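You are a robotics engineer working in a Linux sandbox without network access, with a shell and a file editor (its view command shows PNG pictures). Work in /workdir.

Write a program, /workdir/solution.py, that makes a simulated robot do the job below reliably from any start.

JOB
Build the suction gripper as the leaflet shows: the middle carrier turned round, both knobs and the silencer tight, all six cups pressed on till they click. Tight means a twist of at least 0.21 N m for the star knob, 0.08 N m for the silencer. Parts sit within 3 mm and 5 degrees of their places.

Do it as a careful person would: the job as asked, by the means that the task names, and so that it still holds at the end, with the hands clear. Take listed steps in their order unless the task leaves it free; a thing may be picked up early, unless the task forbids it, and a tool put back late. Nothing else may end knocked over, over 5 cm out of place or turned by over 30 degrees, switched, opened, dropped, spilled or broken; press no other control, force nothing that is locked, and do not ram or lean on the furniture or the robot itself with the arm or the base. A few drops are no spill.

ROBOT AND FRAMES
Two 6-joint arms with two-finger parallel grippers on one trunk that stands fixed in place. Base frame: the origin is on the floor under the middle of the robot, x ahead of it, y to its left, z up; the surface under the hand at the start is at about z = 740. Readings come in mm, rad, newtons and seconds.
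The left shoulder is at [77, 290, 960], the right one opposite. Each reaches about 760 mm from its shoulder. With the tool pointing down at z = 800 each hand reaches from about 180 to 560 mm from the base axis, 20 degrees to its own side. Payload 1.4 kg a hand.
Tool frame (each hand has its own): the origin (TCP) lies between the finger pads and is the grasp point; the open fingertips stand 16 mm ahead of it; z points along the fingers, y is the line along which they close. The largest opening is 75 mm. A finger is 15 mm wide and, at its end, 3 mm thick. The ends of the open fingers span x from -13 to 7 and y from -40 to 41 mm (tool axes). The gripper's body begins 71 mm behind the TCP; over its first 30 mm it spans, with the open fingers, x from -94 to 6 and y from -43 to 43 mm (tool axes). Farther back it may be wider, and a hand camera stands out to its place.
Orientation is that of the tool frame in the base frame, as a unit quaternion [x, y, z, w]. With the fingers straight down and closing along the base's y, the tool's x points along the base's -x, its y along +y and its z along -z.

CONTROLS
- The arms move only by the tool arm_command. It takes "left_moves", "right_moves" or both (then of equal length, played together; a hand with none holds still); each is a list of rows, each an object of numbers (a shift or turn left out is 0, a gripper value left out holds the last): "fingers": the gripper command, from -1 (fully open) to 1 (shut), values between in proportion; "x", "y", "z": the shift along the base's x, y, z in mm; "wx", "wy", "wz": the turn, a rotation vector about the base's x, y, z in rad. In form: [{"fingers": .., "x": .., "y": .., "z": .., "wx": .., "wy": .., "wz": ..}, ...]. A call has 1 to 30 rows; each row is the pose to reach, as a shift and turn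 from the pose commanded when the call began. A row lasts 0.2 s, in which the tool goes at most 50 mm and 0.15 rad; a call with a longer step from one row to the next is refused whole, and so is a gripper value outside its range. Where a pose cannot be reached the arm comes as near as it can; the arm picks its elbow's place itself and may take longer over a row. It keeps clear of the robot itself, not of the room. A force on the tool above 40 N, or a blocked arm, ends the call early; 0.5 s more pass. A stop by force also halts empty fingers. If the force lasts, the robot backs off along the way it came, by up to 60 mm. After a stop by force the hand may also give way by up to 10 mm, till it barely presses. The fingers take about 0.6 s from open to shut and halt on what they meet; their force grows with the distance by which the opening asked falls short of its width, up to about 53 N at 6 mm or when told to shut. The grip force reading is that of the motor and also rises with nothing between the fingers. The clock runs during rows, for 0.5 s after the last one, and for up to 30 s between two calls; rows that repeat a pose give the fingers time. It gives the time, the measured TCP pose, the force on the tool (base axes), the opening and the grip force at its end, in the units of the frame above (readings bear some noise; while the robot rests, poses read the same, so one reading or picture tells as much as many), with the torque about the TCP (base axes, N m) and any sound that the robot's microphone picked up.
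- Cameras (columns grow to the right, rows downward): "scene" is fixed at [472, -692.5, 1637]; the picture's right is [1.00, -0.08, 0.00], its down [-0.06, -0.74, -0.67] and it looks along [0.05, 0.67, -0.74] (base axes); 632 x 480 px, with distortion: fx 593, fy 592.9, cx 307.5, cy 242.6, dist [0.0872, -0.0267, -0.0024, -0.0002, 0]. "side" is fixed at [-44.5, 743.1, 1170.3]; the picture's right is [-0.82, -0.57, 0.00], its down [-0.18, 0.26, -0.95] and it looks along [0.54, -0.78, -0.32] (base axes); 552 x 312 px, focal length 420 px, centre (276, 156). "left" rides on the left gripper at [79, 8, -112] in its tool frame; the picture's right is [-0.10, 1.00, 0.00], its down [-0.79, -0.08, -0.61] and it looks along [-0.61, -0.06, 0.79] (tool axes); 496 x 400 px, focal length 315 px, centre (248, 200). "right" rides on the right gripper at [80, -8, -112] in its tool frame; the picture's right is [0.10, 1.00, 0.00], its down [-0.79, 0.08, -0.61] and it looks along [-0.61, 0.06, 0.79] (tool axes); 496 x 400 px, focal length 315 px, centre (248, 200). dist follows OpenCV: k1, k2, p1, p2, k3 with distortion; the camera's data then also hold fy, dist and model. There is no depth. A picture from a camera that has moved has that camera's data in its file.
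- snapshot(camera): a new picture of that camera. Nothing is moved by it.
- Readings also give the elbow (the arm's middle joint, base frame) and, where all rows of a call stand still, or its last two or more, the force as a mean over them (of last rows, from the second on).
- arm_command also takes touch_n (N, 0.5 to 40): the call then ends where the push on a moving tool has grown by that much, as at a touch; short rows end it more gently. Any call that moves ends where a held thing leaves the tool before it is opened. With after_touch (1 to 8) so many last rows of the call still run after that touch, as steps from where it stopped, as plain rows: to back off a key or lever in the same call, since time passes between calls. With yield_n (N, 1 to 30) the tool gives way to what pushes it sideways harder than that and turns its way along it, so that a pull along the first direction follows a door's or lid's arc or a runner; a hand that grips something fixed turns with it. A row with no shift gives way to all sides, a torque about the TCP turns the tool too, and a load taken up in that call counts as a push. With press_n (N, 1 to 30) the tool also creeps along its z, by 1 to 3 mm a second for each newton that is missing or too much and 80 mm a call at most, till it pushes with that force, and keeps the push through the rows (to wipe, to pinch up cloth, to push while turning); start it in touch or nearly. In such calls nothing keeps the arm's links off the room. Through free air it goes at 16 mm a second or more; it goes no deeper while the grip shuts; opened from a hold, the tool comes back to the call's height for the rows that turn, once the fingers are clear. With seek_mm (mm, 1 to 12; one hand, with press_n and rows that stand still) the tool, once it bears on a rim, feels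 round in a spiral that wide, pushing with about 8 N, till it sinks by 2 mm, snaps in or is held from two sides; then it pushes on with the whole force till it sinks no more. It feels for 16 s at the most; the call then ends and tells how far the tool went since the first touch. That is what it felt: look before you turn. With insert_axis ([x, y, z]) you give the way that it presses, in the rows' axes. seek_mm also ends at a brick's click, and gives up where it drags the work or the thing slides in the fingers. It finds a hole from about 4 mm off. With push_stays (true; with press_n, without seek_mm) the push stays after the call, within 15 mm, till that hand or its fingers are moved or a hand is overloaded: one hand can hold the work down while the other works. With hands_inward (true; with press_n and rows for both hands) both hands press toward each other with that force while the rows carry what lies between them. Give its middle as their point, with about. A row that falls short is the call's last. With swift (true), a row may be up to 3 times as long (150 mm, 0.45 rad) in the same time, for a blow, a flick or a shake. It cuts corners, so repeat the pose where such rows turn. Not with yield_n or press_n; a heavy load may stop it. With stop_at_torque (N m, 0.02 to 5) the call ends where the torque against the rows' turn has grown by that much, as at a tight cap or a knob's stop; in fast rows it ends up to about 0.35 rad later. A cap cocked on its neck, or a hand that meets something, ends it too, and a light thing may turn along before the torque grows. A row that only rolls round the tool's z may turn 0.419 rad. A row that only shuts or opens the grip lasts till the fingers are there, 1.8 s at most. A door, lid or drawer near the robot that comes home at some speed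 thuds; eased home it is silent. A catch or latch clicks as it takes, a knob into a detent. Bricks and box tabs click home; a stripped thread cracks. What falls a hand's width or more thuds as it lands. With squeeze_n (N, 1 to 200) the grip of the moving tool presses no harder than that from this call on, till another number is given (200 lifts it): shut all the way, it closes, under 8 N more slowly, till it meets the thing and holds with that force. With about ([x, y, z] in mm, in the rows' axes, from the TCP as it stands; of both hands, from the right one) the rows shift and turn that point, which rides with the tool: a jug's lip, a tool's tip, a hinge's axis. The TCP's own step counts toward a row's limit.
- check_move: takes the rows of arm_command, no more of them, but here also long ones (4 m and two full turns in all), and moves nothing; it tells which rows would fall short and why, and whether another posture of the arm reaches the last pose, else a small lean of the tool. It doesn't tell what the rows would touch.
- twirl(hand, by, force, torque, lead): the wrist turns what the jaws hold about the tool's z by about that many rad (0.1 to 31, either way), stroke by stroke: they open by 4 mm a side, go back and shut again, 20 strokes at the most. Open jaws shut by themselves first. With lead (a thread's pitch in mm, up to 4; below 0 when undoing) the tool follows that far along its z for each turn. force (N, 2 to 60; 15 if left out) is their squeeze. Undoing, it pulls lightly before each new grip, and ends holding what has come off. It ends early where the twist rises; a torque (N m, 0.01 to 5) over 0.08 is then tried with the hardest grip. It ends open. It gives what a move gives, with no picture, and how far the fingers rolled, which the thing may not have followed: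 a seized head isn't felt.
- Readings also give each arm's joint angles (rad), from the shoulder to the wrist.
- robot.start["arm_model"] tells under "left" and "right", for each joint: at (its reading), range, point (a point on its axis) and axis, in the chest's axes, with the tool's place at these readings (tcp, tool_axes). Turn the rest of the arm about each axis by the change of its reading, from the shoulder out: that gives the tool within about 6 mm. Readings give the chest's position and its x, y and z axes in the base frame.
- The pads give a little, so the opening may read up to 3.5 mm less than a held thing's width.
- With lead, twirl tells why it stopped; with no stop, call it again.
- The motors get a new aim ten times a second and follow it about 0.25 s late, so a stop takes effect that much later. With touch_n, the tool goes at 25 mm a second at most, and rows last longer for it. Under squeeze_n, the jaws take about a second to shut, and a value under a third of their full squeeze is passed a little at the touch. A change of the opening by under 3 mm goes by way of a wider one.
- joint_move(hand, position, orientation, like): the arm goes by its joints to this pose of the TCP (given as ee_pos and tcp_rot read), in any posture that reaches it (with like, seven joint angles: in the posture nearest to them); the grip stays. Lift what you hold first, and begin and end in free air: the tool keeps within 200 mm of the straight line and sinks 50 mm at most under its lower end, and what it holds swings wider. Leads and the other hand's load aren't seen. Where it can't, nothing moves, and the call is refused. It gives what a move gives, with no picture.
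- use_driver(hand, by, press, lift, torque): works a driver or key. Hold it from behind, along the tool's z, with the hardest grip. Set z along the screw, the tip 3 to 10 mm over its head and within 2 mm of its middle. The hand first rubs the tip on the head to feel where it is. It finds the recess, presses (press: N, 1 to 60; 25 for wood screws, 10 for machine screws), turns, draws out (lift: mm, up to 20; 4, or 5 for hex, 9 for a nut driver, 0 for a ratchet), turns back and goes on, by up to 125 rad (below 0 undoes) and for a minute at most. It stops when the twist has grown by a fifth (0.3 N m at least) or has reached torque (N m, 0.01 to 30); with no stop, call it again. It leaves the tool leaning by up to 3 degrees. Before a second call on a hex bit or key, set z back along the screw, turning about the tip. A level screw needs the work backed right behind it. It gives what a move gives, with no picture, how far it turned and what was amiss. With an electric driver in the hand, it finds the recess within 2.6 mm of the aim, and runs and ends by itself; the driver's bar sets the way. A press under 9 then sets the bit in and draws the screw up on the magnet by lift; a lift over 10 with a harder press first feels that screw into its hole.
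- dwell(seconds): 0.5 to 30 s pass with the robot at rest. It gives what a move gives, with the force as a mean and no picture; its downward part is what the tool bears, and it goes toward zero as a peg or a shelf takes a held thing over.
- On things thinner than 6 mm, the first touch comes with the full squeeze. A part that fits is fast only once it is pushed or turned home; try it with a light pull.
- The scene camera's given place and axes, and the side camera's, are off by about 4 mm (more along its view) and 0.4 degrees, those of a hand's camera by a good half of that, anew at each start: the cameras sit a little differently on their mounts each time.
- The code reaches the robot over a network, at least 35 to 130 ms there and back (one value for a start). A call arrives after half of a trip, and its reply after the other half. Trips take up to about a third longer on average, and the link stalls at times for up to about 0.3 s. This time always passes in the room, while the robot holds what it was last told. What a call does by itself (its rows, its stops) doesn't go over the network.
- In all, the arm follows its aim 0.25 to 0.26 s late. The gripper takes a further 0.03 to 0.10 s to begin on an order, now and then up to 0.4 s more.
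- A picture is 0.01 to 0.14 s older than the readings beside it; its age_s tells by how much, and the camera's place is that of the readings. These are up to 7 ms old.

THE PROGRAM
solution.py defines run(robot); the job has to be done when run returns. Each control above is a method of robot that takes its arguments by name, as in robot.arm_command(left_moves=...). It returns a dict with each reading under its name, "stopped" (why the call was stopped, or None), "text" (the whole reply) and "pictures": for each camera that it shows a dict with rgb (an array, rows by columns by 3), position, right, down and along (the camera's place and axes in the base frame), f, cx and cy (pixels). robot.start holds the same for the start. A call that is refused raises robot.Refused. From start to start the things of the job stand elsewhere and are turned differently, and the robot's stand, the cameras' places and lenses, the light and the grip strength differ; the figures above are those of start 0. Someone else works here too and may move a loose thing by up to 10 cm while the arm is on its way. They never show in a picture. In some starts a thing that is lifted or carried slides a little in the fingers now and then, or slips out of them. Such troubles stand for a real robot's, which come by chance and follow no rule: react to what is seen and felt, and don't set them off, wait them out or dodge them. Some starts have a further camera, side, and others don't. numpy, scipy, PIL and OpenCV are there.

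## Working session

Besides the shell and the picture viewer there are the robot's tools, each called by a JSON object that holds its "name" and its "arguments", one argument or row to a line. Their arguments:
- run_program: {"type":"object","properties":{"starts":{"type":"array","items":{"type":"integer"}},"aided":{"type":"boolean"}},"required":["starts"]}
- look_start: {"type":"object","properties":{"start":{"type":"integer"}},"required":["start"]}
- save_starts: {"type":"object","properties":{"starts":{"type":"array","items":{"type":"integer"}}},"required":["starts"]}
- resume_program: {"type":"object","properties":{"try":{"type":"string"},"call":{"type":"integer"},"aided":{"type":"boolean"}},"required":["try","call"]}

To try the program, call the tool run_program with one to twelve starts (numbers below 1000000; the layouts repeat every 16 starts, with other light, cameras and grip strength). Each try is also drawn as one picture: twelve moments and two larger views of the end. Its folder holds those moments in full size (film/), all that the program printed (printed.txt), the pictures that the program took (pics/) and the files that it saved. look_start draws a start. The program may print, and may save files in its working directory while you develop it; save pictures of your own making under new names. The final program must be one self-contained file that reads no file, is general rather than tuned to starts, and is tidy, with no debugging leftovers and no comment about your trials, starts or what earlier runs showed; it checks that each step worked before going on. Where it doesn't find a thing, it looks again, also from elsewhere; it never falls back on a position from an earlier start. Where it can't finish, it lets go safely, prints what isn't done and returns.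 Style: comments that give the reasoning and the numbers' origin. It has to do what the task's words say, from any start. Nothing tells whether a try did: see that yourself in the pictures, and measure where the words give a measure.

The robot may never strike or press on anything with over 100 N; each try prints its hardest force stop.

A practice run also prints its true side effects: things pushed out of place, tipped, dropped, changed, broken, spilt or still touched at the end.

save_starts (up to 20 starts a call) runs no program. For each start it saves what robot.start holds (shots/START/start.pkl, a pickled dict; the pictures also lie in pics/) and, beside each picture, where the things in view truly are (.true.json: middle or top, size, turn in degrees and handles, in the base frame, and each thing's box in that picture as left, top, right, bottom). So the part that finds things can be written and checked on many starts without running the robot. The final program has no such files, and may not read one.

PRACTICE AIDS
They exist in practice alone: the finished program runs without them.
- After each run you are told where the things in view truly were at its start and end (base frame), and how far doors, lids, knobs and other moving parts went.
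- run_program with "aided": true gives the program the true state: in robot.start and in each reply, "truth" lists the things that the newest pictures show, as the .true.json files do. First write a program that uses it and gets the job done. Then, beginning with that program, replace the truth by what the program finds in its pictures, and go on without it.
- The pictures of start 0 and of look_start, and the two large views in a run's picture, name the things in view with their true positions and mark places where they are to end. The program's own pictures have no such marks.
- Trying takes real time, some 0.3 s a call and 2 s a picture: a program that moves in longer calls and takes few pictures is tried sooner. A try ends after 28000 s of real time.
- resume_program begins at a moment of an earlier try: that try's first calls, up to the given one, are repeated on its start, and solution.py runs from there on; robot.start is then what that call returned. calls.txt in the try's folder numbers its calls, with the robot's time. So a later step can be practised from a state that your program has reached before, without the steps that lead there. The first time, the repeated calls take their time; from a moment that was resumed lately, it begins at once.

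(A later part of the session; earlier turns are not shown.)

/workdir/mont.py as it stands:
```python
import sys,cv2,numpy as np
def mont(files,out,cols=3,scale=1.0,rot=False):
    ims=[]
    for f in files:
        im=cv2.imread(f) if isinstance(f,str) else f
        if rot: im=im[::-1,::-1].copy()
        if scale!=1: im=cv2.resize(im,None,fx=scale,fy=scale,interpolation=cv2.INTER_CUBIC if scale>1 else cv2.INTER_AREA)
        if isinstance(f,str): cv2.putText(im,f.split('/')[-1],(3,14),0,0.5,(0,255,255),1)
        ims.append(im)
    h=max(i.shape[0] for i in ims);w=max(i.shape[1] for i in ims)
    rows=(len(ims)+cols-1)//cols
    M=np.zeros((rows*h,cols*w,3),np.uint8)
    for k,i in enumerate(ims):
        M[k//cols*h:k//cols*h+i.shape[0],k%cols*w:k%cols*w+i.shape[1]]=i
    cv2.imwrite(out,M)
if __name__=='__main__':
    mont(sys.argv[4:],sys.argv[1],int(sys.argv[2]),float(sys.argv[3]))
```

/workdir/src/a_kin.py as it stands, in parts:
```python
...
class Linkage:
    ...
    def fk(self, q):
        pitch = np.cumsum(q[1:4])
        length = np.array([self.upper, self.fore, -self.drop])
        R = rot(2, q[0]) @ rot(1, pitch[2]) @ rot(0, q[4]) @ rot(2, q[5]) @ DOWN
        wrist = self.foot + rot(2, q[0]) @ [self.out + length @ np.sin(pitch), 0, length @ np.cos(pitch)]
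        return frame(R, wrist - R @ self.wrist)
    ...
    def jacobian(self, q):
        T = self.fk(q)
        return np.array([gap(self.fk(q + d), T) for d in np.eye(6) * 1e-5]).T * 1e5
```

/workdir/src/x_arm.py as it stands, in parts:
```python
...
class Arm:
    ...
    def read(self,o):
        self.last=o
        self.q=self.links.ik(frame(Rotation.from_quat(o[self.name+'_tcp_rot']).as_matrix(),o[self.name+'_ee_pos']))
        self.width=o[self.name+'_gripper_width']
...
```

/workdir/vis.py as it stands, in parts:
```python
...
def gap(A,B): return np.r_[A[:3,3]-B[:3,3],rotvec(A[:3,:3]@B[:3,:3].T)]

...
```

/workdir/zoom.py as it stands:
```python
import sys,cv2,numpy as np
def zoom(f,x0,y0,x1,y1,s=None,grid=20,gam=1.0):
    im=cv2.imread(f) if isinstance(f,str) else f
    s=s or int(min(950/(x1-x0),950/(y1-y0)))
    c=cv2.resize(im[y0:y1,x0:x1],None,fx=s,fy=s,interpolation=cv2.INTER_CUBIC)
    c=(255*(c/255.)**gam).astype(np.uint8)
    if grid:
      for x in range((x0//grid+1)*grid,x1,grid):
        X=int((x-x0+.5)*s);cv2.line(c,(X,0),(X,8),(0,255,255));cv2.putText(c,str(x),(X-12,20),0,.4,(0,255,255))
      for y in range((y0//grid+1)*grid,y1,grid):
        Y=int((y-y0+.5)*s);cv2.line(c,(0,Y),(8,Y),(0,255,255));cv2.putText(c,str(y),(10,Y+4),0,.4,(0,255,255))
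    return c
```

{"name": "run_program", "arguments": {
  "starts": [0,1],
  "aided": true
}}

```text
start 0: the program ran to its end; ended at 265 s after 187 calls; force stops 0; side effects: none; picture: runs/006_start0/film.png
truly, at the start (base frame, mm): cup carrier middle [486.0, 157.0, 766.0], turned 10.0 degrees; cup carrier middle [448.0, 229.0, 766.0], turned -22.0 degrees; cup carrier middle [408.0, 332.0, 766.0], turned 17.0 degrees; clamp bar middle [540.0, 316.0, 746.0], turned -83.0 degrees; large suction cup middle [442.0, -176.0, 762.0], turned -92.0 degrees; small suction cup middle [394.0, -174.0, 759.0], turned -92.0 degrees; large suction cup middle [440.0, -221.0, 762.0], turned -92.0 degrees; small suction cup middle [392.0, -219.0, 759.0], turned -92.0 degrees; large suction cup middle [439.0, -266.0, 762.0], turned -92.0 degrees; small suction cup middle [391.0, -264.0, 759.0], turned -92.0 degrees; star knob middle [539.0, -184.0, 751.0], turned -99.0 degrees; star knob middle [568.0, -117.0, 751.0], turned -106.0 degrees; silencer middle [671.0, -294.0, 762.0], turned -81.0 degrees; peg board middle [416.0, -220.0, 748.0], turned -92.0 degrees
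truly, at the end (base frame, mm): cup carrier middle [486.0, 157.0, 766.0], turned 10.0 degrees; cup carrier middle [448.0, 229.0, 766.0], turned -22.0 degrees; cup carrier middle [408.0, 332.0, 766.0], turned 17.0 degrees; clamp bar middle [540.0, 316.0, 746.0], turned -83.0 degrees; large suction cup middle [442.0, -176.0, 762.0], turned -92.0 degrees; small suction cup middle [394.0, -174.0, 759.0], turned -92.0 degrees; large suction cup middle [440.0, -221.0, 762.0], turned -92.0 degrees; small suction cup middle [392.0, -219.0, 759.0], turned -92.0 degrees; large suction cup middle [439.0, -266.0, 762.0], turned -92.0 degrees; small suction cup middle [391.0, -264.0, 759.0], turned -92.0 degrees; star knob middle [539.0, -184.0, 751.0], turned -99.0 degrees; star knob middle [568.0, -117.0, 751.0], turned -106.0 degrees; silencer middle [671.0, -294.0, 762.0], turned -81.0 degrees; peg board middle [416.0, -220.0, 748.0], turned -92.0 degrees

start 1: the program ran to its end; ended at 268 s after 187 calls; force stops 0; side effects: none; picture: runs/006_start1/film.png
truly, at the start (base frame, mm): cup carrier middle [465.0, 194.0, 766.0], turned -30.0 degrees; cup carrier middle [487.0, 280.0, 766.0], turned -8.0 degrees; cup carrier middle [416.0, 335.0, 766.0], turned -9.0 degrees; clamp bar middle [609.0, 301.0, 746.0], turned -76.0 degrees; large suction cup middle [497.0, -130.0, 762.0], turned -120.0 degrees; small suction cup middle [455.0, -106.0, 759.0], turned -120.0 degrees; large suction cup middle [475.0, -169.0, 762.0], turned -120.0 degrees; small suction cup middle [433.0, -145.0, 759.0], turned -120.0 degrees; large suction cup middle [452.0, -208.0, 762.0], turned -120.0 degrees; small suction cup middle [411.0, -184.0, 759.0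], turned -120.0 degrees; star knob middle [581.0, -54.0, 751.0], turned -127.0 degrees; star knob middle [654.0, -146.0, 751.0], turned -41.0 degrees; silencer middle [613.0, -218.0, 762.0], turned -93.0 degrees; peg board middle [454.0, -157.0, 748.0], turned -120.0 degrees
truly, at the end (base frame, mm): cup carrier middle [465.0, 194.0, 766.0], turned -30.0 degrees; cup carrier middle [487.0, 280.0, 766.0], turned -8.0 degrees; cup carrier middle [416.0, 335.0, 766.0], turned -9.0 degrees; clamp bar middle [609.0, 301.0, 746.0], turned -76.0 degrees; large suction cup middle [497.0, -130.0, 762.0], turned -120.0 degrees; small suction cup middle [455.0, -106.0, 759.0], turned -120.0 degrees; large suction cup middle [475.0, -169.0, 762.0], turned -120.0 degrees; small suction cup middle [433.0, -145.0, 759.0], turned -120.0 degrees; large suction cup middle [452.0, -208.0, 762.0], turned -120.0 degrees; small suction cup middle [411.0, -184.0, 759.0], turned -120.0 degrees; star knob middle [581.0, -54.0, 751.0], turned -127.0 degrees; star knob middle [654.0, -146.0, 751.0], turned -41.0 degrees; silencer middle [613.0, -218.0, 762.0], turned -93.0 degrees; peg board middle [454.0, -157.0, 748.0], turned -120.0 degrees
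```

View /workdir/v/a.png

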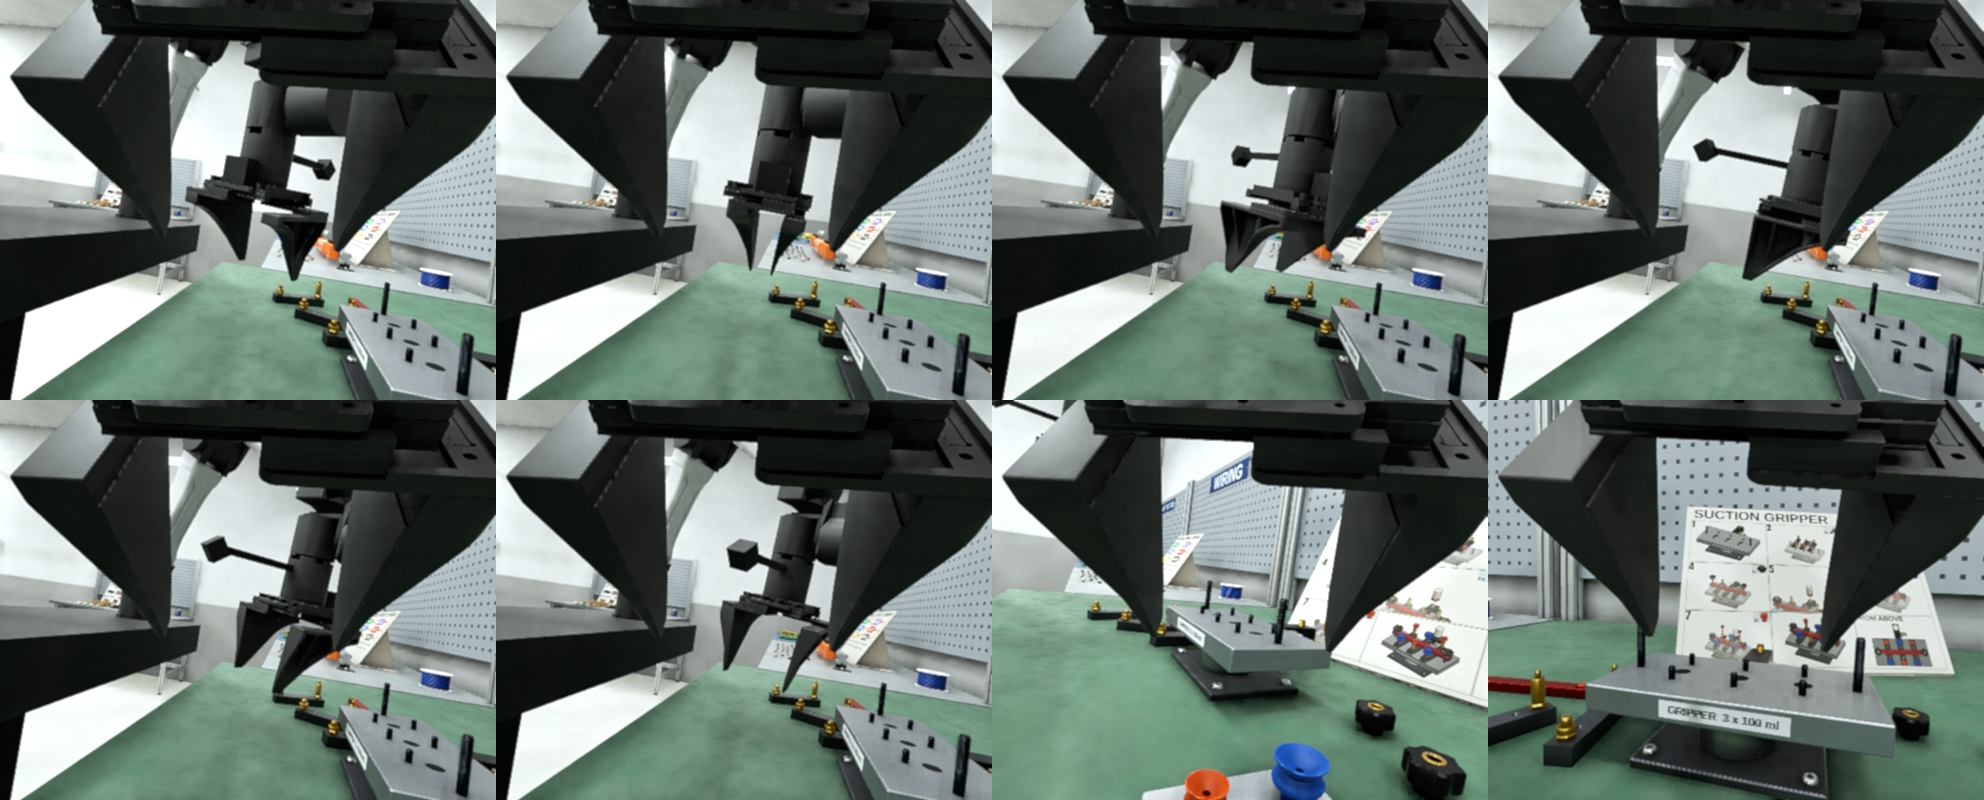

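View /workdir/v/b.png

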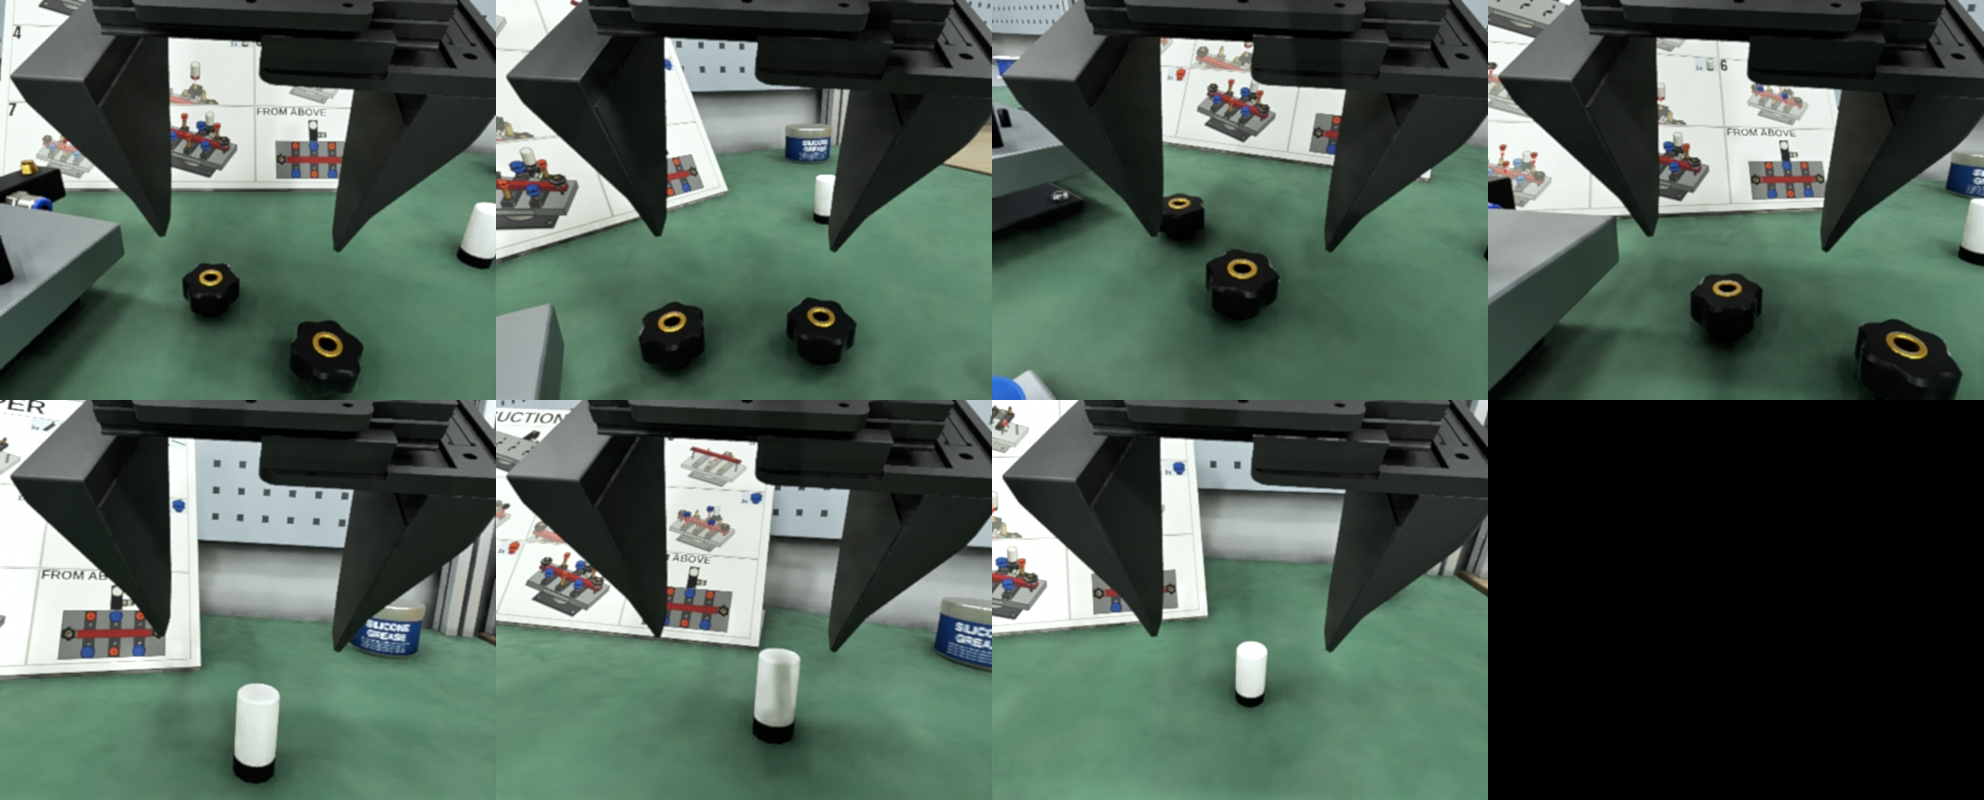

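```bash
cd /workdir; cat > a1.py <<'E'
from vis import *
exec(open('src/a_kin.py').read())
import pickle
np.set_printoptions(precision=1,suppress=True,linewidth=200,floatmode='fixed')
for st in (0,1):
    s=pickle.load(open(f'shots/{st}/start.pkl','rb'));K=Linkage(s,'left')
    L=[l for l in pickle.load(open(f'runs/006_start{st}/log.pkl','rb')) if l['kind']=='move' and l['hand']=='left']
    for a,l in zip(L,L[1:]):
        e=gap(K.fk(l['q']),K.fk(l['aim']));t=l['tag']
        if st==0 and t=='down': print(t,K.fk(l['aim'])[:3,3],e[:3],((l['aim']-l['q'])*1e3).round())
        if st==0 and t=='wrist' and K.fk(l['aim'])[0,3]>492: print(t,((l['aim']-a['aim'])*1e3)[3:5].round(),((l['q']-a['q'])*1e3).round(),((l['aim']-l['q'])*1e3).round(),gap(K.fk(l['q']),K.fk(a['q']))[:3])
        if st==0 and t.startswith('dither'): print(t,e[:3],((l['aim']-l['q'])*1e3).round())
        if t.startswith('press'): print(t,K.fk(l['aim'])[2,3].round(),K.fk(l['q'])[:3,3],((l['aim']-l['q'])*1e3).round().astype(int),l['o']['left_ft_force'],l['o']['left_ft_torque'],l['extra'] if 'mean' not in str(l['extra']) else str(l['extra'])[-30:])
print(L[-5]['o']['text'])
E
python3 a1.py
```

```text
down [503.0  50.0 918.0] [-0.9  1.1  5.0] [-3.0 15.0 -8.0 -0.0  7.0  4.0]
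down [503.0  50.0 916.0] [-0.9  0.8  3.4] [-3.0  7.0  2.0 -8.0  8.0  3.0]
down [503.0  50.0 914.0] [-0.5  0.9  5.6] [ -3.0   5.0  14.0 -18.0   8.0   4.0]
down [503.0  50.0 912.0] [0.1 0.5 6.6] [ -3.0   6.0  15.0 -16.0   6.0   4.0]
down [503.0  50.0 910.0] [0.5 0.2 7.1] [ -3.0   5.0  19.0 -18.0   8.0   4.0]
down [503.0  50.0 908.0] [0.1 0.4 6.0] [ -3.0   5.0  14.0 -15.0   9.0   6.0]
down [503.0  50.0 906.0] [0.4 0.8 5.5] [ -4.0   4.0  14.0 -15.0   7.0   5.0]
down [503.0  50.0 904.0] [1.0 0.5 7.3] [ -4.0   4.0  21.0 -19.0   8.0   5.0]
down [503.0  50.0 902.0] [-0.3  1.2  4.4] [ -5.0   4.0  11.0 -16.0  10.0   5.0]
down [503.0  50.0 900.0] [-1.2  0.6  3.2] [ -2.0   5.0   5.0 -12.0   7.0   4.0]
down [503.0  50.0 898.0] [-1.6  0.5  2.3] [ -1.0   3.0   5.0 -13.0   6.0   3.0]
down [503.0  50.0 896.0] [-1.1  0.7  2.8] [ -2.0   5.0   4.0 -10.0   7.0   5.0]
down [503.0  50.0 894.0] [-1.0  0.3  4.3] [ -2.0   4.0  11.0 -17.0   7.0   4.0]
down [503.0  50.0 892.0] [-0.7  0.1  4.7] [ -2.0   5.0  10.0 -14.0   8.0   2.0]
down [503.0  50.0 890.0] [-0.4  0.3  5.5] [ -2.0   7.0   9.0 -13.0   7.0   3.0]
down [503.0  50.0 888.0] [-0.4  1.2  4.6] [ -4.0   4.0  12.0 -18.0   8.0   4.0]
down [503.0  50.0 886.0] [-1.6  0.6  3.8] [ -1.0   4.0   9.0 -18.0   6.0   4.0]
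down [503.0  50.0 884.0] [-1.2  1.1  3.8] [ -3.0   7.0   4.0 -13.0   7.0   3.0]
down [503.0  50.0 882.0] [0.1 0.8 6.0] [ -3.0   8.0  11.0 -15.0   7.0   3.0]
down [503.0  50.0 880.0] [-0.6  0.5  6.2] [ -3.0   8.0  12.0 -19.0   8.0   3.0]
wrist [3.0 7.0] [-1.0  0.0 -2.0  0.0  3.0  0.0] [ -2.0   7.0  13.0 -16.0  11.0   3.0] [ 0.3 -0.2  0.3]
wrist [  3.0 -10.0] [ 1.0 -1.0  5.0 -3.0 -3.0 -2.0] [ -2.0   8.0   9.0 -10.0   4.0   5.0] [-0.5  0.1 -1.0]
wrist [7.0 4.0] [-0.0 -1.0  2.0 -1.0  2.0  2.0] [-2.0  8.0  6.0 -2.0  6.0  3.0] [-0.3  0.3 -0.4]
wrist [-4.0  5.0] [-0.0  1.0  3.0 -2.0  4.0  4.0] [-2.0  8.0  3.0 -5.0  6.0 -1.0] [-0.1  0.7 -1.3]
wrist [3.0 2.0] [ 0.0 -1.0  1.0  3.0  2.0 -0.0] [-2.0  8.0  1.0 -5.0  6.0 -1.0] [-0.6  1.0 -0.2]
wrist [0.0 4.0] [ 2.0  2.0 -1.0  0.0 -2.0 -1.0] [-4.0  6.0  2.0 -5.0 12.0  1.0] [ 0.3  0.6 -0.7]
wrist [-6.0 -1.0] [-3.0 -1.0 -7.0  1.0  0.0 -0.0] [ -1.0   7.0   9.0 -11.0  11.0   1.0] [ 0.9 -2.0  2.5]
wrist [-4.0  5.0] [ 3.0 -1.0  3.0 -2.0 -1.0 -1.0] [ -4.0   8.0   6.0 -13.0  16.0   2.0] [ 0.5  1.2 -0.3]
wrist [ 0.0 -2.0] [ 0.0  1.0 -3.0  2.0  0.0  2.0] [ -4.0   7.0  10.0 -14.0  13.0  -0.0] [ 0.3 -0.1  0.2]
wrist [-6.0 -2.0] [-2.0  0.0  1.0 -9.0  3.0 -1.0] [ -2.0   6.0   8.0 -11.0   9.0   1.0] [ 1.2 -1.6  0.0]
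wrist [ 0.0 -2.0] [-1.0 -1.0  2.0 -3.0  2.0  1.0] [-1.0  8.0  6.0 -9.0  5.0  0.0] [ 0.0 -0.4  0.2]
wrist [10.0  8.0] [ 3.0  2.0  4.0  1.0  2.0 -0.0] [-3.0  6.0  2.0  1.0 11.0  1.0] [-0.3  2.3 -2.1]
wrist [-22.0 -15.0] [ -2.0  -1.0   3.0 -15.0  -1.0   1.0] [-1.0  7.0 -1.0 -5.0 -3.0 -0.0] [ 1.7 -2.7  0.1]
wrist [-1.0 -3.0] [-0.0  2.0 -3.0  4.0  1.0  0.0] [ -1.0   4.0   2.0 -11.0  -8.0  -1.0] [-0.1  0.2 -0.3]
wrist [2.0 2.0] [0.0 0.0 0.0 0.0 0.0 0.0] [-1.0  4.0  2.0 -9.0 -6.0 -1.0] [0.0 0.0 0.0]
wrist [17.0 -9.0] [ 1.0 -2.0  6.0 -1.0 -7.0  1.0] [-2.0  6.0 -4.0  9.0 -8.0 -1.0] [-1.4  0.1 -1.1]
wrist [-3.0 16.0] [ 0.0 -1.0 -0.0 -0.0  3.0 -1.0] [-2.0  7.0 -4.0  6.0  6.0 -0.0] [0.4 0.5 0.6]
wrist [5.0 5.0] [ 0.0  2.0 -2.0  8.0  4.0 -2.0] [-2.0  6.0 -2.0  3.0  7.0  2.0] [-0.9  1.5 -0.4]
wrist [ -4.0 -13.0] [-2.0 -0.0  0.0 -1.0 -1.0  2.0] [-0.0  6.0 -2.0 -1.0 -6.0 -0.0] [-0.5 -1.1  0.1]
wrist [1.0 1.0] [0.0 0.0 0.0 0.0 0.0 0.0] [-0.0  6.0 -2.0  1.0 -5.0 -0.0] [0.0 0.0 0.0]
wrist [-10.0  -5.0] [ 1.0  1.0 -2.0 -5.0 -2.0 -2.0] [-2.0  6.0  0.0 -5.0 -8.0  1.0] [ 1.5 -0.5  0.6]
wrist [-1.0 -8.0] [-1.0  1.0 -3.0  4.0 -6.0 -0.0] [ -1.0   4.0   3.0  -9.0 -10.0   1.0] [-0.7 -1.0  0.0]
wrist [-1.0  1.0] [-0.0 -2.0  3.0 -3.0  1.0 -0.0] [ -1.0   6.0   0.0  -6.0 -10.0   2.0] [0.1 0.1 0.0]
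wrist [ 0.0 -4.0] [ 1.0  2.0 -9.0  5.0 -8.0  1.0] [ -2.0   4.0   9.0 -11.0  -6.0   1.0] [ 0.4 -1.4  1.5]
wrist [5.0 7.0] [-0.0  0.0  1.0  0.0  2.0  2.0] [-1.0  4.0  8.0 -6.0 -2.0 -1.0] [-0.1  0.2 -0.4]
dither0 [0.2 0.9 0.0] [-2.0  3.0 -5.0  3.0  2.0  1.0]
dither1 [-0.7  0.8 -5.0] [ -0.0 -13.0   5.0  -6.0  -2.0  -4.0]
dither0 [-0.2  0.5 -3.7] [ -1.0 -10.0   4.0  -4.0  -0.0  -1.0]
dither1 [-1.5  1.6 -4.1] [-1.0 -5.0 -6.0 -1.0 -0.0  0.0]
dither0 [0.5 0.1 1.1] [-0.0  1.0  3.0 -2.0 -2.0 -2.0]
dither1 [-1.5 -0.4 -2.0] [ 2.0 -5.0  3.0 -7.0 -1.0 -6.0]
dither0 [-0.2 -0.1 -0.8] [ 0.0 -1.0 -1.0  1.0  1.0 -2.0]
dither1 [ 0.7 -0.5  0.3] [-0.0 -3.0  7.0 -3.0  1.0  1.0]
down [480.0 110.0 918.0] [-0.5 -0.3  1.8] [ 3.0  8.0 -6.0  3.0 -7.0 -9.0]
down [480.0 110.0 916.0] [-0.9 -0.2  3.2] [  3.0   4.0   6.0  -9.0  -8.0 -10.0]
down [480.0 110.0 914.0] [-0.9  0.0  5.3] [  2.0   5.0  13.0 -17.0  -6.0  -9.0]
down [480.0 110.0 912.0] [-0.9  0.5  5.7] [  2.0   3.0  18.0 -22.0  -7.0  -8.0]
down [480.0 110.0 910.0] [0.0 0.4 6.9] [  1.0   4.0  21.0 -22.0  -6.0  -8.0]
down [480.0 110.0 908.0] [-0.5  0.3  6.6] [  2.0   3.0  21.0 -23.0  -8.0  -9.0]
down [480.0 110.0 906.0] [ 0.4 -0.2  8.0] [  1.0   4.0  24.0 -23.0  -5.0  -8.0]
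down [480.0 110.0 904.0] [-0.7  0.4  5.4] [  2.0   2.0  17.0 -21.0  -7.0  -8.0]
down [480.0 110.0 902.0] [-0.1  0.1  6.5] [  2.0   2.0  23.0 -24.0  -8.0  -9.0]
down [480.0 110.0 900.0] [-0.1 -0.4  6.8] [  3.0   1.0  26.0 -26.0  -8.0 -10.0]
down [480.0 110.0 898.0] [0.2 0.4 5.9] [  1.0   1.0  21.0 -22.0  -8.0  -8.0]
down [480.0 110.0 896.0] [-0.2 -0.1  5.4] [  2.0  -0.0  22.0 -23.0  -7.0  -9.0]
down [480.0 110.0 894.0] [ 0.4 -1.0  6.8] [  3.0   1.0  25.0 -23.0  -6.0  -8.0]
down [480.0 110.0 892.0] [ 1.0 -0.8  7.7] [  2.0   2.0  27.0 -24.0  -5.0  -9.0]
down [480.0 110.0 890.0] [0.6 0.2 5.0] [  0.0   0.0  19.0 -19.0  -6.0  -7.0]
down [480.0 110.0 888.0] [ 0.7 -0.3  6.6] [  1.0  -1.0  27.0 -26.0  -6.0  -8.0]
down [480.0 110.0 886.0] [-0.3  0.1  4.1] [  2.0   1.0  14.0 -17.0  -7.0  -9.0]
down [480.0 110.0 884.0] [-0.5  0.3  3.9] [  2.0   3.0  11.0 -15.0  -7.0  -8.0]
down [480.0 110.0 882.0] [-0.1 -0.1  4.5] [  2.0   3.0  13.0 -16.0  -8.0  -9.0]
down [480.0 110.0 880.0] [-0.1  0.0  4.9] [  2.0   1.0  18.0 -20.0  -7.0  -9.0]
dither0 [ 0.1 -0.0  0.1] [-1.0 -3.0  5.0 -5.0  1.0 -2.0]
dither1 [ 0.4 -0.2 -1.5] [-0.0 -6.0  4.0 -1.0  1.0 -1.0]
dither0 [-2.4  0.3 -4.5] [ 2.0 -6.0 -7.0  1.0 -3.0 -5.0]
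dither1 [-1.1  0.5 -0.3] [-0.0  2.0 -5.0 -0.0  0.0 -3.0]
dither0 [-1.4  1.0 -1.4] [-0.0  1.0 -7.0  1.0 -1.0  3.0]
dither1 [-0.8 -0.4  1.1] [ 1.0  1.0  3.0 -6.0 -0.0 -2.0]
dither0 [-2.2 -0.5 -3.3] [ 3.0 -2.0 -9.0  3.0  1.0 -1.0]
dither1 [-0.7 -1.2 -0.7] [ 3.0  1.0 -5.0  5.0 -1.0 -4.0]
press25 835.0 [502.6  50.2 847.3] [  3  20  10 -10 -11 -11] [0.0, -0.6, 2.1] [0.06, 0.02, 0.05] []
press25 831.0 [501.3  51.4 841.0] [  2  16  11 -17 -10 -11] [-0.4, -0.1, 1.7] [0.03, 0.04, 0.08] []
press25 827.0 [501.8  51.3 837.3] [  2  16  11 -16 -11 -10] [-0.4, -1.5, 2.3] [0.03, 0.03, 0.04] []
press25 823.0 [501.5  52.0 832.5] [  1  18   5 -11 -10  -9] [0.2, -0.6, 2.2] [0.09, 0.01, 0.04] []
press25 819.0 [501.6  51.7 828.1] [  1  15   9 -14  -9  -8] [-0.1, -0.3, 3.3] [0.04, 0.07, 0.09] []
press25 815.0 [501.8  51.8 827.8] [  1  20  15 -26  -9  -8] [1.3, -0.9, 5.8] [0.11, 0.13, 0.1] []
press25 811.0 [501.8  51.7 827.5] [  0  26  20 -36  -7  -8] [0.3, 0.4, 7.1] [0.11, 0.19, 0.1] []
press25 807.0 [501.9  51.8 827.3] [  1  32  26 -48 -10  -9] [2.4, -1.4, 8.0] [0.16, 0.25, 0.08] []
press25 803.0 [501.7  51.5 826.5] [  1  39  26 -53  -8  -8] [1.2, -1.1, 9.9] [0.18, 0.24, 0.08] []
press25 799.0 [502.0  51.9 826.1] [  1  45  32 -65 -10  -9] [1.2, -1.0, 10.7] [0.23, 0.31, 0.06] []
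press25 795.0 [502.0  51.4 826.0] [  1  51  37 -76  -8  -8] [1.4, -0.4, 12.3] [0.23, 0.31, 0.06] []
press25 791.0 [501.9  51.5 825.6] [  1  61  33 -78  -9  -7] [0.5, -0.8, 12.8] [0.23, 0.34, 0.04] []
press25 787.0 [502.1  51.9 825.3] [  0  68  37 -89  -9  -9] [0.0, -0.7, 15.0] [0.27, 0.39, 0.04] []
press25 791.0 [502.1  52.2 825.5] [  0  62  32 -78  -9  -8] [-2.7, 0.7, 12.7] [0.19, 0.25, 0.07] []
press25 799.0 [501.8  52.1 826.3] [  0  50  23 -57  -8  -7] [-1.3, 0.7, 10.9] [0.13, 0.2, 0.04] []
press25 807.0 [501.9  52.5 827.0] [ -1  38  13 -35  -9  -8] [-2.4, 0.4, 7.3] [0.12, 0.15, 0.05] []
press25 815.0 [501.6  52.0 827.9] [  1  27   2 -13  -9  -7] [-3.2, 1.5, 4.4] [0.07, 0.04, 0.03] []
press25 823.0 [501.5  52.2 828.4] [  0  17 -11  11  -8  -7] [-2.3, 1.8, 1.1] [-0.01, -0.12, 0.07] []
press25 831.0 [500.1  53.0 830.8] [  1   6 -12  11 -10  -8] [-4.8, 1.9, -0.7] [-0.02, -0.04, 0.07] []
press25 839.0 [498.3  53.9 832.6] [  0  -1 -24  22  -7  -6] [-3.2, 1.9, -1.4] [-0.01, -0.1, 0.03] []
press10 835.0 [466.6 103.0 843.6] [ 6 21 -2 -9 -3 -3] [0.4, -1.6, 1.4] [0.05, 0.02, -0.03] []
press10 831.0 [467.2 102.6 840.1] [ 6 21 -1 -9 -1 -4] [-0.2, 0.2, 2.5] [0.0, 0.07, -0.02] []
press10 827.0 [467.6 102.6 836.3] [  5  21   2 -10  -1  -4] [0.4, -0.4, 1.6] [0.03, 0.07, 0.0] []
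press10 823.0 [467.9 102.6 832.3] [  5  20   3 -11  -1  -4] [0.5, 0.5, 2.1] [0.01, 0.08, 0.01] []
press10 819.0 [467.1 103.3 827.8] [  5  21  -2 -10  -3  -5] [0.9, -1.1, 2.1] [0.04, 0.04, 0.0] []
press10 815.0 [467.7 103.6 823.2] [  3  17   3 -12  -2  -4] [-0.6, 0.2, 1.7] [0.04, 0.04, -0.02] []
press10 811.0 [468.7 103.2 820.0] [  4  18   5 -11  -3  -4] [0.1, -1.1, 3.6] [0.1, 0.06, 0.0] []
press10 807.0 [468.8 103.1 819.7] [  4  23  12 -23  -3  -4] [2.9, -2.0, 4.7] [0.15, 0.19, 0.03] []
press10 803.0 [468.8 103.3 819.2] [  3  29  16 -33  -3  -4] [0.9, -0.3, 6.6] [0.11, 0.15, 0.01] []
press10 799.0 [468.7 103.1 818.8] [  4  34  21 -44  -3  -4] [0.5, -0.4, 7.2] [0.13, 0.16, 0.02] []
press10 795.0 [468.7 102.9 818.3] [  4  39  26 -54  -3  -5] [1.5, -1.6, 8.3] [0.11, 0.18, 0.01] []
press10 791.0 [468.9 103.0 818.0] [  4  47  29 -62  -4  -5] [4.0, -3.6, 11.5] [0.21, 0.3, -0.02] []
press10 787.0 [469.0 103.0 817.8] [  4  53  34 -73  -4  -5] [4.5, -2.3, 13.2] [0.24, 0.34, 0.02] []
press10 791.0 [468.9 103.1 818.1] [  4  47  29 -62  -4  -4] [2.9, -2.4, 11.4] [0.22, 0.34, 0.01] []
press10 799.0 [468.9 103.1 818.9] [  4  35  19 -41  -4  -4] [-0.1, 0.2, 6.8] [0.11, 0.11, 0.0] []
press10 807.0 [468.5 103.1 819.5] [  4  26   6 -18  -4  -5] [-1.4, 0.6, 4.9] [0.05, 0.04, 0.01] []
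press10 815.0 [468.5 103.4 820.4] [ 4 16 -7  4 -4 -4] [-3.1, 1.2, 1.5] [0.06, -0.07, 0.02] []
press10 823.0 [466.4 104.2 821.5] [  3   8 -21  19  -2  -2] [-4.6, 2.1, -0.4] [0.01, -0.03, 0.0] []
press10 831.0 [467.6 104.5 828.4] [ 2 -1 -9 11 -3 -3] [-3.8, 1.2, -1.4] [-0.02, -0.06, 0.03] []
press10 839.0 [467.0 105.1 833.1] [  2  -8 -11  13  -3  -3] [-3.1, 0.9, -1.8] [-0.04, -0.08, 0.02] []
press36 835.0 [538.5   4.9 849.6] [ -2  21  14 -17  -5  -8] [-0.3, 0.0, 1.5] [0.0, 0.02, 0.02] []
press36 831.0 [536.8   5.9 840.7] [ -2  13  14 -22  -6  -9] [0.5, -0.4, 1.1] [0.05, 0.06, 0.03] []
press36 827.0 [537.9   4.8 838.8] [ -1  14  20 -23  -6  -9] [0.7, -0.8, 1.6] [0.06, 0.1, 0.06] []
press36 823.0 [537.1   5.2 833.5] [ -1  14  14 -21  -5 -10] [1.1, 0.7, 3.5] [0.03, 0.2, 0.04] []
press36 819.0 [537.2   5.2 833.2] [ -2  20  20 -32  -5 -10] [0.3, -0.7, 4.1] [0.09, 0.19, 0.05] []
press36 815.0 [537.4   5.4 832.8] [ -2  26  24 -42  -4  -7] [0.5, -0.4, 5.7] [0.11, 0.24, 0.01] []
press36 811.0 [537.3   5.2 832.4] [ -2  32  29 -52  -4  -7] [-0.5, 0.7, 6.7] [0.11, 0.24, 0.02] []
press36 807.0 [537.4   5.2 832.1] [ -2  38  34 -63  -4  -7] [0.6, 0.1, 8.4] [0.15, 0.27, 0.0] []
press36 803.0 [537.4   5.1 831.8] [ -1  45  35 -70  -5  -7] [0.2, -1.3, 10.8] [0.2, 0.36, 0.0] []
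press36 799.0 [537.5   5.2 831.4] [ -2  53  35 -76  -6  -7] [-0.4, -0.1, 11.6] [0.15, 0.33, 0.02] []
press36 795.0 [537.4   5.1 830.9] [ -1  60  38 -86  -6  -7] [-1.7, 1.3, 12.6] [0.19, 0.36, 0.03] []
press36 791.0 [537.5   5.5 830.3] [ -2  67  40 -94  -5  -7] [-0.3, 0.9, 15.5] [0.25, 0.41, 0.04] []
press36 787.0 [537.7   5.4 829.9] [  -2   73   44 -105   -5   -6] [-1.2, 0.9, 16.9] [0.24, 0.44, 0.04] []
press36 791.0 [537.6   5.5 830.4] [ -2  68  36 -90  -6  -6] [-2.1, 0.7, 14.2] [0.23, 0.42, 0.05] []
press36 799.0 [537.1   5.6 831.2] [ -2  55  31 -74  -5  -7] [-4.2, 3.7, 10.4] [0.11, 0.23, 0.04] []
press36 807.0 [537.1   5.1 831.9] [ -1  43  21 -49  -6  -7] [-2.8, 1.6, 9.3] [0.11, 0.17, 0.05] []
press36 815.0 [536.9   5.4 832.6] [ -1  32  10 -28  -6  -7] [-2.2, 1.2, 5.7] [0.05, 0.07, 0.06] []
press36 823.0 [537.1   5.5 833.4] [ -2  18   6 -12  -6  -7] [-2.8, 1.8, 3.1] [-0.06, -0.04, 0.02] []
press36 831.0 [535.7   6.1 834.1] [-1 10 -8  5 -7 -8] [-4.9, 3.5, -0.5] [-0.04, -0.07, 0.06] []
press36 839.0 [535.1   6.6 836.7] [-2 -1 -8  7 -4 -6] [-2.4, 2.4, -0.7] [-0.03, -0.03, 0.06] []
press25 835.0 [503.2  52.3 845.8] [ -2  17  11 -12  -8  -7] [-0.2, -0.1, 1.7] [0.05, 0.0, 0.05] []
press25 831.0 [501.9  53.2 838.9] [-2 15  4 -8 -6 -7] [0.6, -0.6, 2.0] [0.04, 0.05, 0.05] []
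press25 827.0 [501.9  52.9 836.0] [ -2  16   6 -12  -6  -7] [0.2, 0.3, 1.9] [0.03, 0.01, 0.05] []
press25 823.0 [502.1  52.8 832.2] [ -2  16   8 -13  -6  -7] [0.4, 0.0, 1.2] [0.02, 0.06, 0.04] []
press25 819.0 [502.4  52.5 827.9] [ -2  14   9 -13  -7  -8] [-0.3, -0.3, 1.9] [0.06, 0.06, 0.03] []
press25 815.0 [502.3  52.3 824.1] [ -1  15   9 -14  -7  -8] [0.5, 0.0, 1.4] [0.02, 0.07, 0.03] []
press25 811.0 [502.2  52.5 819.3] [ -2  13  10 -14  -6  -6] [-0.4, 0.1, 2.3] [0.01, 0.05, 0.04] []
press25 807.0 [503.2  51.8 816.5] [ -1  14  13 -14  -7  -6] [0.7, -0.5, 2.3] [0.03, 0.06, 0.02] []
press25 803.0 [503.4  51.9 813.5] [ -1  15  14 -17  -7  -6] [-0.3, 0.2, 3.3] [0.0, 0.06, 0.06] []
press25 799.0 [503.3  51.7 813.4] [ -1  22  19 -29  -7  -6] [0.5, 0.1, 5.9] [0.0, 0.09, 0.05] []
press25 795.0 [503.3  51.8 813.2] [ -1  28  24 -40  -7  -6] [1.5, -0.4, 7.4] [0.03, 0.09, 0.09] []
press25 791.0 [503.3  51.7 813.1] [ -1  37  25 -47  -8  -8] [0.4, -0.4, 7.6] [0.08, 0.1, 0.05] []
press25 787.0 [503.2  51.7 813.0] [ -1  44  28 -58  -8  -8] [0.0, 0.6, 10.1] [0.05, 0.11, 0.04] []
press25 791.0 [503.2  51.7 813.2] [ -1  37  24 -47  -8  -8] [0.8, 0.4, 8.2] [0.07, 0.13, 0.08] []
press25 799.0 [503.2  51.7 813.4] [ -1  23  15 -25  -8  -8] [0.2, 0.8, 6.1] [0.01, 0.07, 0.06] []
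press25 807.0 [503.4  51.4 813.5] [ 0  9  7 -2 -8 -8] [-0.8, 0.7, 1.8] [-0.03, -0.04, 0.04] []
press25 815.0 [503.4  51.7 813.8] [-1 -4 -1 17 -7 -6] [-1.6, 0.1, -0.6] [-0.04, -0.14, 0.04] []
press25 823.0 [499.0  54.8 814.9] [ -1 -13  -8   9  -9  -7] [-2.0, 0.9, -1.6] [0.02, -0.05, 0.06] []
press25 831.0 [496.7  55.3 817.4] [  0 -26  -4   2  -9  -9] [0.2, 0.1, -1.4] [-0.01, -0.06, 0.04] []
press25 839.0 [497.1  55.4 826.0] [ -1 -22 -10   7  -8  -6] [-0.4, 0.4, -2.7] [-0.04, -0.05, 0.03] []
press10 835.0 [468.5 103.3 843.8] [  4  16   7 -12  -5  -3] [0.0, -0.4, 1.6] [0.04, 0.07, 0.03] []
press10 831.0 [468.5 103.2 839.8] [  5  14  11 -16  -5  -3] [0.3, -0.7, 1.1] [0.02, 0.04, 0.02] []
press10 827.0 [468.7 103.1 834.6] [  5  12   9 -12  -5  -3] [0.6, -1.1, 2.7] [0.02, 0.05, 0.0] []
press10 823.0 [468.3 103.5 830.0] [ 4 14  3 -8 -5 -3] [0.7, -1.3, 1.6] [0.04, 0.03, 0.01] []
press10 819.0 [469.1 103.1 827.4] [  4  15   9 -12  -5  -5] [0.0, -1.0, 0.9] [0.02, 0.05, -0.01] []
press10 815.0 [468.9 103.0 823.3] [  5  13  10 -15  -5  -3] [-0.7, -1.6, 1.2] [0.02, 0.05, 0.02] []
press10 811.0 [469.0 103.3 818.7] [ 4 15  5 -9 -5 -4] [0.2, -1.1, 1.8] [0.03, 0.06, 0.01] []
press10 807.0 [469.2 102.8 815.3] [  5  15   8 -12  -5  -5] [1.1, -0.9, 3.6] [0.07, 0.0, 0.0] []
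press10 803.0 [469.2 102.9 815.2] [  4  21  14 -23  -5  -5] [0.3, -1.1, 4.7] [0.07, 0.06, 0.03] []
press10 799.0 [469.2 102.9 815.0] [  4  26  19 -35  -5  -5] [1.2, -1.6, 6.6] [0.07, 0.07, 0.03] []
press10 795.0 [469.2 102.9 814.9] [  4  32  25 -46  -5  -5] [2.2, -1.8, 8.8] [0.09, 0.07, 0.03] []
press10 791.0 [469.1 102.8 814.8] [  5  39  29 -57  -5  -5] [2.6, -1.0, 9.9] [0.08, 0.11, 0.03] []
press10 787.0 [469.3 102.9 815.0] [  4  45  36 -70  -5  -5] [2.1, -1.7, 11.1] [0.1, 0.12, 0.02] []
press10 791.0 [469.3 103.0 815.2] [  4  41  26 -54  -4  -4] [1.7, -1.5, 10.4] [0.1, 0.06, 0.0] []
press10 799.0 [469.3 103.0 815.4] [  4  29  16 -32  -4  -4] [0.5, -1.6, 7.1] [0.06, 0.04, -0.02] []
press10 807.0 [469.2 103.2 815.6] [ 3 18  3 -8 -4 -4] [-1.6, 1.0, 3.1] [0.05, -0.02, 0.01] []
press10 815.0 [468.5 103.3 815.8] [  4   7 -10  14  -5  -5] [-3.6, 1.4, -0.4] [-0.01, -0.03, -0.01] []
press10 823.0 [465.1 105.4 817.9] [  3  -5 -13   8  -4  -4] [-2.8, 1.0, -0.8] [-0.03, -0.03, 0.02] []
press10 831.0 [464.6 105.8 822.4] [  3 -14 -10   7  -4  -2] [-1.3, 0.1, -2.3] [-0.02, -0.01, -0.02] []
press10 839.0 [464.0 106.0 827.6] [  3 -20 -11   8  -3  -2] [-0.1, 0.7, -1.7] [-0.01, -0.06, -0.01] []
press36 835.0 [537.0   6.6 845.5] [-5 21  1 -8 -1 -7] [-0.1, 0.1, 1.8] [0.05, 0.07, 0.03] []
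press36 831.0 [537.5   6.1 841.6] [ -4  18   5 -11  -1  -8] [0.1, 0.8, 1.6] [0.04, 0.07, 0.05] []
press36 827.0 [537.4   6.0 837.2] [-4 18  4 -9 -1 -8] [0.0, -1.0, 1.7] [0.0, 0.08, 0.03] []
press36 823.0 [537.4   5.8 833.0] [-4 18  4 -9 -1 -8] [0.1, -0.9, 1.3] [-0.01, 0.05, 0.04] []
press36 819.0 [537.4   5.8 828.5] [-4 17  2 -7 -1 -8] [0.4, -1.2, 1.2] [0.01, 0.1, 0.03] []
press36 815.0 [537.9   5.2 824.9] [ -3  15   8 -10  -1  -9] [1.5, 0.1, 1.7] [-0.01, 0.07, 0.03] []
press36 811.0 [537.6   5.5 821.4] [ -3  18   5 -10  -1  -7] [1.1, 0.4, 1.2] [0.02, 0.06, 0.07] []
press36 807.0 [537.5   5.4 817.1] [-3 18  4 -9 -1 -7] [0.1, -1.2, 1.9] [0.04, 0.09, 0.01] []
press36 803.0 [537.7   5.0 813.1] [ -3  17   6 -10  -1  -7] [1.1, 0.0, 2.1] [0.06, 0.06, 0.07] []
press36 799.0 [537.9   4.8 811.6] [ -3  22   5 -12   0  -7] [0.2, -0.5, 4.1] [-0.01, 0.1, 0.04] []
press36 795.0 [537.9   4.8 811.4] [ -3  29   9 -22   0  -7] [-1.3, 1.4, 5.2] [0.05, 0.12, 0.04] []
press36 791.0 [537.9   4.8 811.2] [ -3  36  12 -33   0  -7] [-1.3, 0.7, 6.7] [0.06, 0.12, 0.03] []
press36 787.0 [537.9   4.8 811.1] [ -3  44  15 -43   0  -7] [-2.7, 1.3, 8.6] [0.04, 0.08, 0.03] []
press36 791.0 [538.0   4.8 811.2] [ -3  36  13 -33   1  -7] [-2.1, 2.2, 7.5] [-0.01, 0.09, 0.04] []
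press36 799.0 [538.0   4.8 811.5] [ -3  22   6 -12   1  -7] [-2.2, 2.1, 5.2] [-0.08, -0.02, 0.01] []
press36 807.0 [538.0   4.9 811.8] [-3  9 -3 10  1 -7] [-1.1, 1.1, 1.7] [-0.09, -0.06, 0.01] []
press36 815.0 [537.8   4.8 812.1] [ -2  -4 -12  32  -2  -9] [-0.5, 1.5, -0.5] [-0.1, -0.07, 0.03] []
press36 823.0 [535.1   6.3 812.7] [ -2 -14 -18  32  -2  -6] [1.6, 0.9, -2.5] [-0.08, -0.07, 0.01] []
press36 831.0 [531.0   9.1 815.6] [ -3 -19 -20  15  -1  -6] [-0.7, 0.2, -1.9] [-0.01, 0.0, 0.02] []
press36 839.0 [532.2   8.3 825.0] [ -3 -18 -18  16   0  -6] [-0.2, 0.4, -2.1] [-0.07, -0.06, 0.03] []
clock: 257.1
left_ee_pos: [535.1, 6.3, 812.7]
left_tcp_rot: [0.258, 0.915, -0.085, 0.297]
left_ft_force: [1.6, 0.9, -2.5]
left_mean force: [0.42, 0.36, -2.43]
left_ft_torque: [-0.08, -0.07, 0.01]
left_gripper_width: 0.1
left_finger_force: 42.6
left_joint angles: [0.553, 0.864, 0.0, 1.347, 0.302, 1.569, 0.005]
left_elbow: [246.0, 183.4, 1129.4]
right_ee_pos: [248.3, -449.0, 980.0]
right_tcp_rot: [0.003, 1.0, -0.001, -0.003]
right_ft_force: [-0.4, -0.1, -0.2]
right_mean force: [0.38, -0.1, -0.24]
right_ft_torque: [0.03, 0.01, 0.01]
right_gripper_width: 75.1
right_finger_force: 0.1
right_joint angles: [-0.569, 0.019, 0.0, 1.808, 1.319, 1.576, -0.564]
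right_elbow: [78.9, -313.3, 1224.5]
left joints allow a turn about the tool's z of: [2.094, -2.094]
chest position: [0.1, 0.1, 960.2]
chest axes: [[1.0, 0.0, 0.0], [0.0, 1.0, 0.0], [0.0, 0.0, 1.0]]
```

```bash
cd /workdir; cat > a2.py <<'E'
from vis import *
exec(open('src/a_kin.py').read())
import pickle
from zoom import zoom
from mont import mont
np.set_printoptions(precision=1,suppress=True,linewidth=200,floatmode='fixed')
X=[];Y=[]
for st in (0,1):
    s=pickle.load(open(f'shots/{st}/start.pkl','rb'));K=Linkage(s,'left')
    L=[l for l in pickle.load(open(f'runs/006_start{st}/log.pkl','rb')) if l['kind']=='move' and l['hand']=='left' and l['tag'].startswith('press')]
    X=np.array([l['aim']-l['q'] for l in L]);Y=np.array([-K.jacobian(l['q']).T@np.r_[np.array(l['o']['left_mean force'])/1000,l['o']['left_ft_torque']] for l in L])
    print(np.array([np.polyfit(X[:,j],Y[:,j],1) for j in range(6)]).T*[[1],[10]],[np.corrcoef(X[:,j],Y[:,j])[0,1].round(2) for j in range(6)])
L=pickle.load(open('runs/005_start0/log.pkl','rb'))
P=[l['pic']['rgb'][::-1,::-1,::-1] for l in L if l['kind']=='snap' and l['tag'].startswith(('small'))]
mont([zoom(P[2],200,235,300,335,5,0,.55),zoom(P[0],280,300,380,400,5,0,.55),zoom(P[1],125,285,225,385,5,0,.55),zoom(P[3],345,300,445,400,5,0,.55),zoom(P[4],205,280,305,385,5,0,.8),zoom(P[5],230,243,330,348,5,0,.8)],'v/a.png',3)
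P=[l['pic']['rgb'][::-1,::-1,::-1] for l in L if l['kind']=='snap' and l['tag'].startswith(('shape'))]
mont([zoom(p,180,90,360,300,3,0,.5) for p in P],'v/b.png',3)
E
python3 a2.py
```

```text
[[ 60.3 127.1 101.4 -13.3  13.8   3.3]
 [ -0.4 -10.9  -0.2  -3.5   0.7  -0.1]] [np.float64(0.76), np.float64(0.96), np.float64(0.94), np.float64(-0.75), np.float64(0.63), np.float64(0.3)]
[[ 45.5  97.3  91.6 -11.1  -1.2   3.1]
 [ -0.4  -1.2   1.6  -0.4  -0.2  -0.1]] [np.float64(0.87), np.float64(0.94), np.float64(0.93), np.float64(-0.68), np.float64(-0.07), np.float64(0.28)]
```

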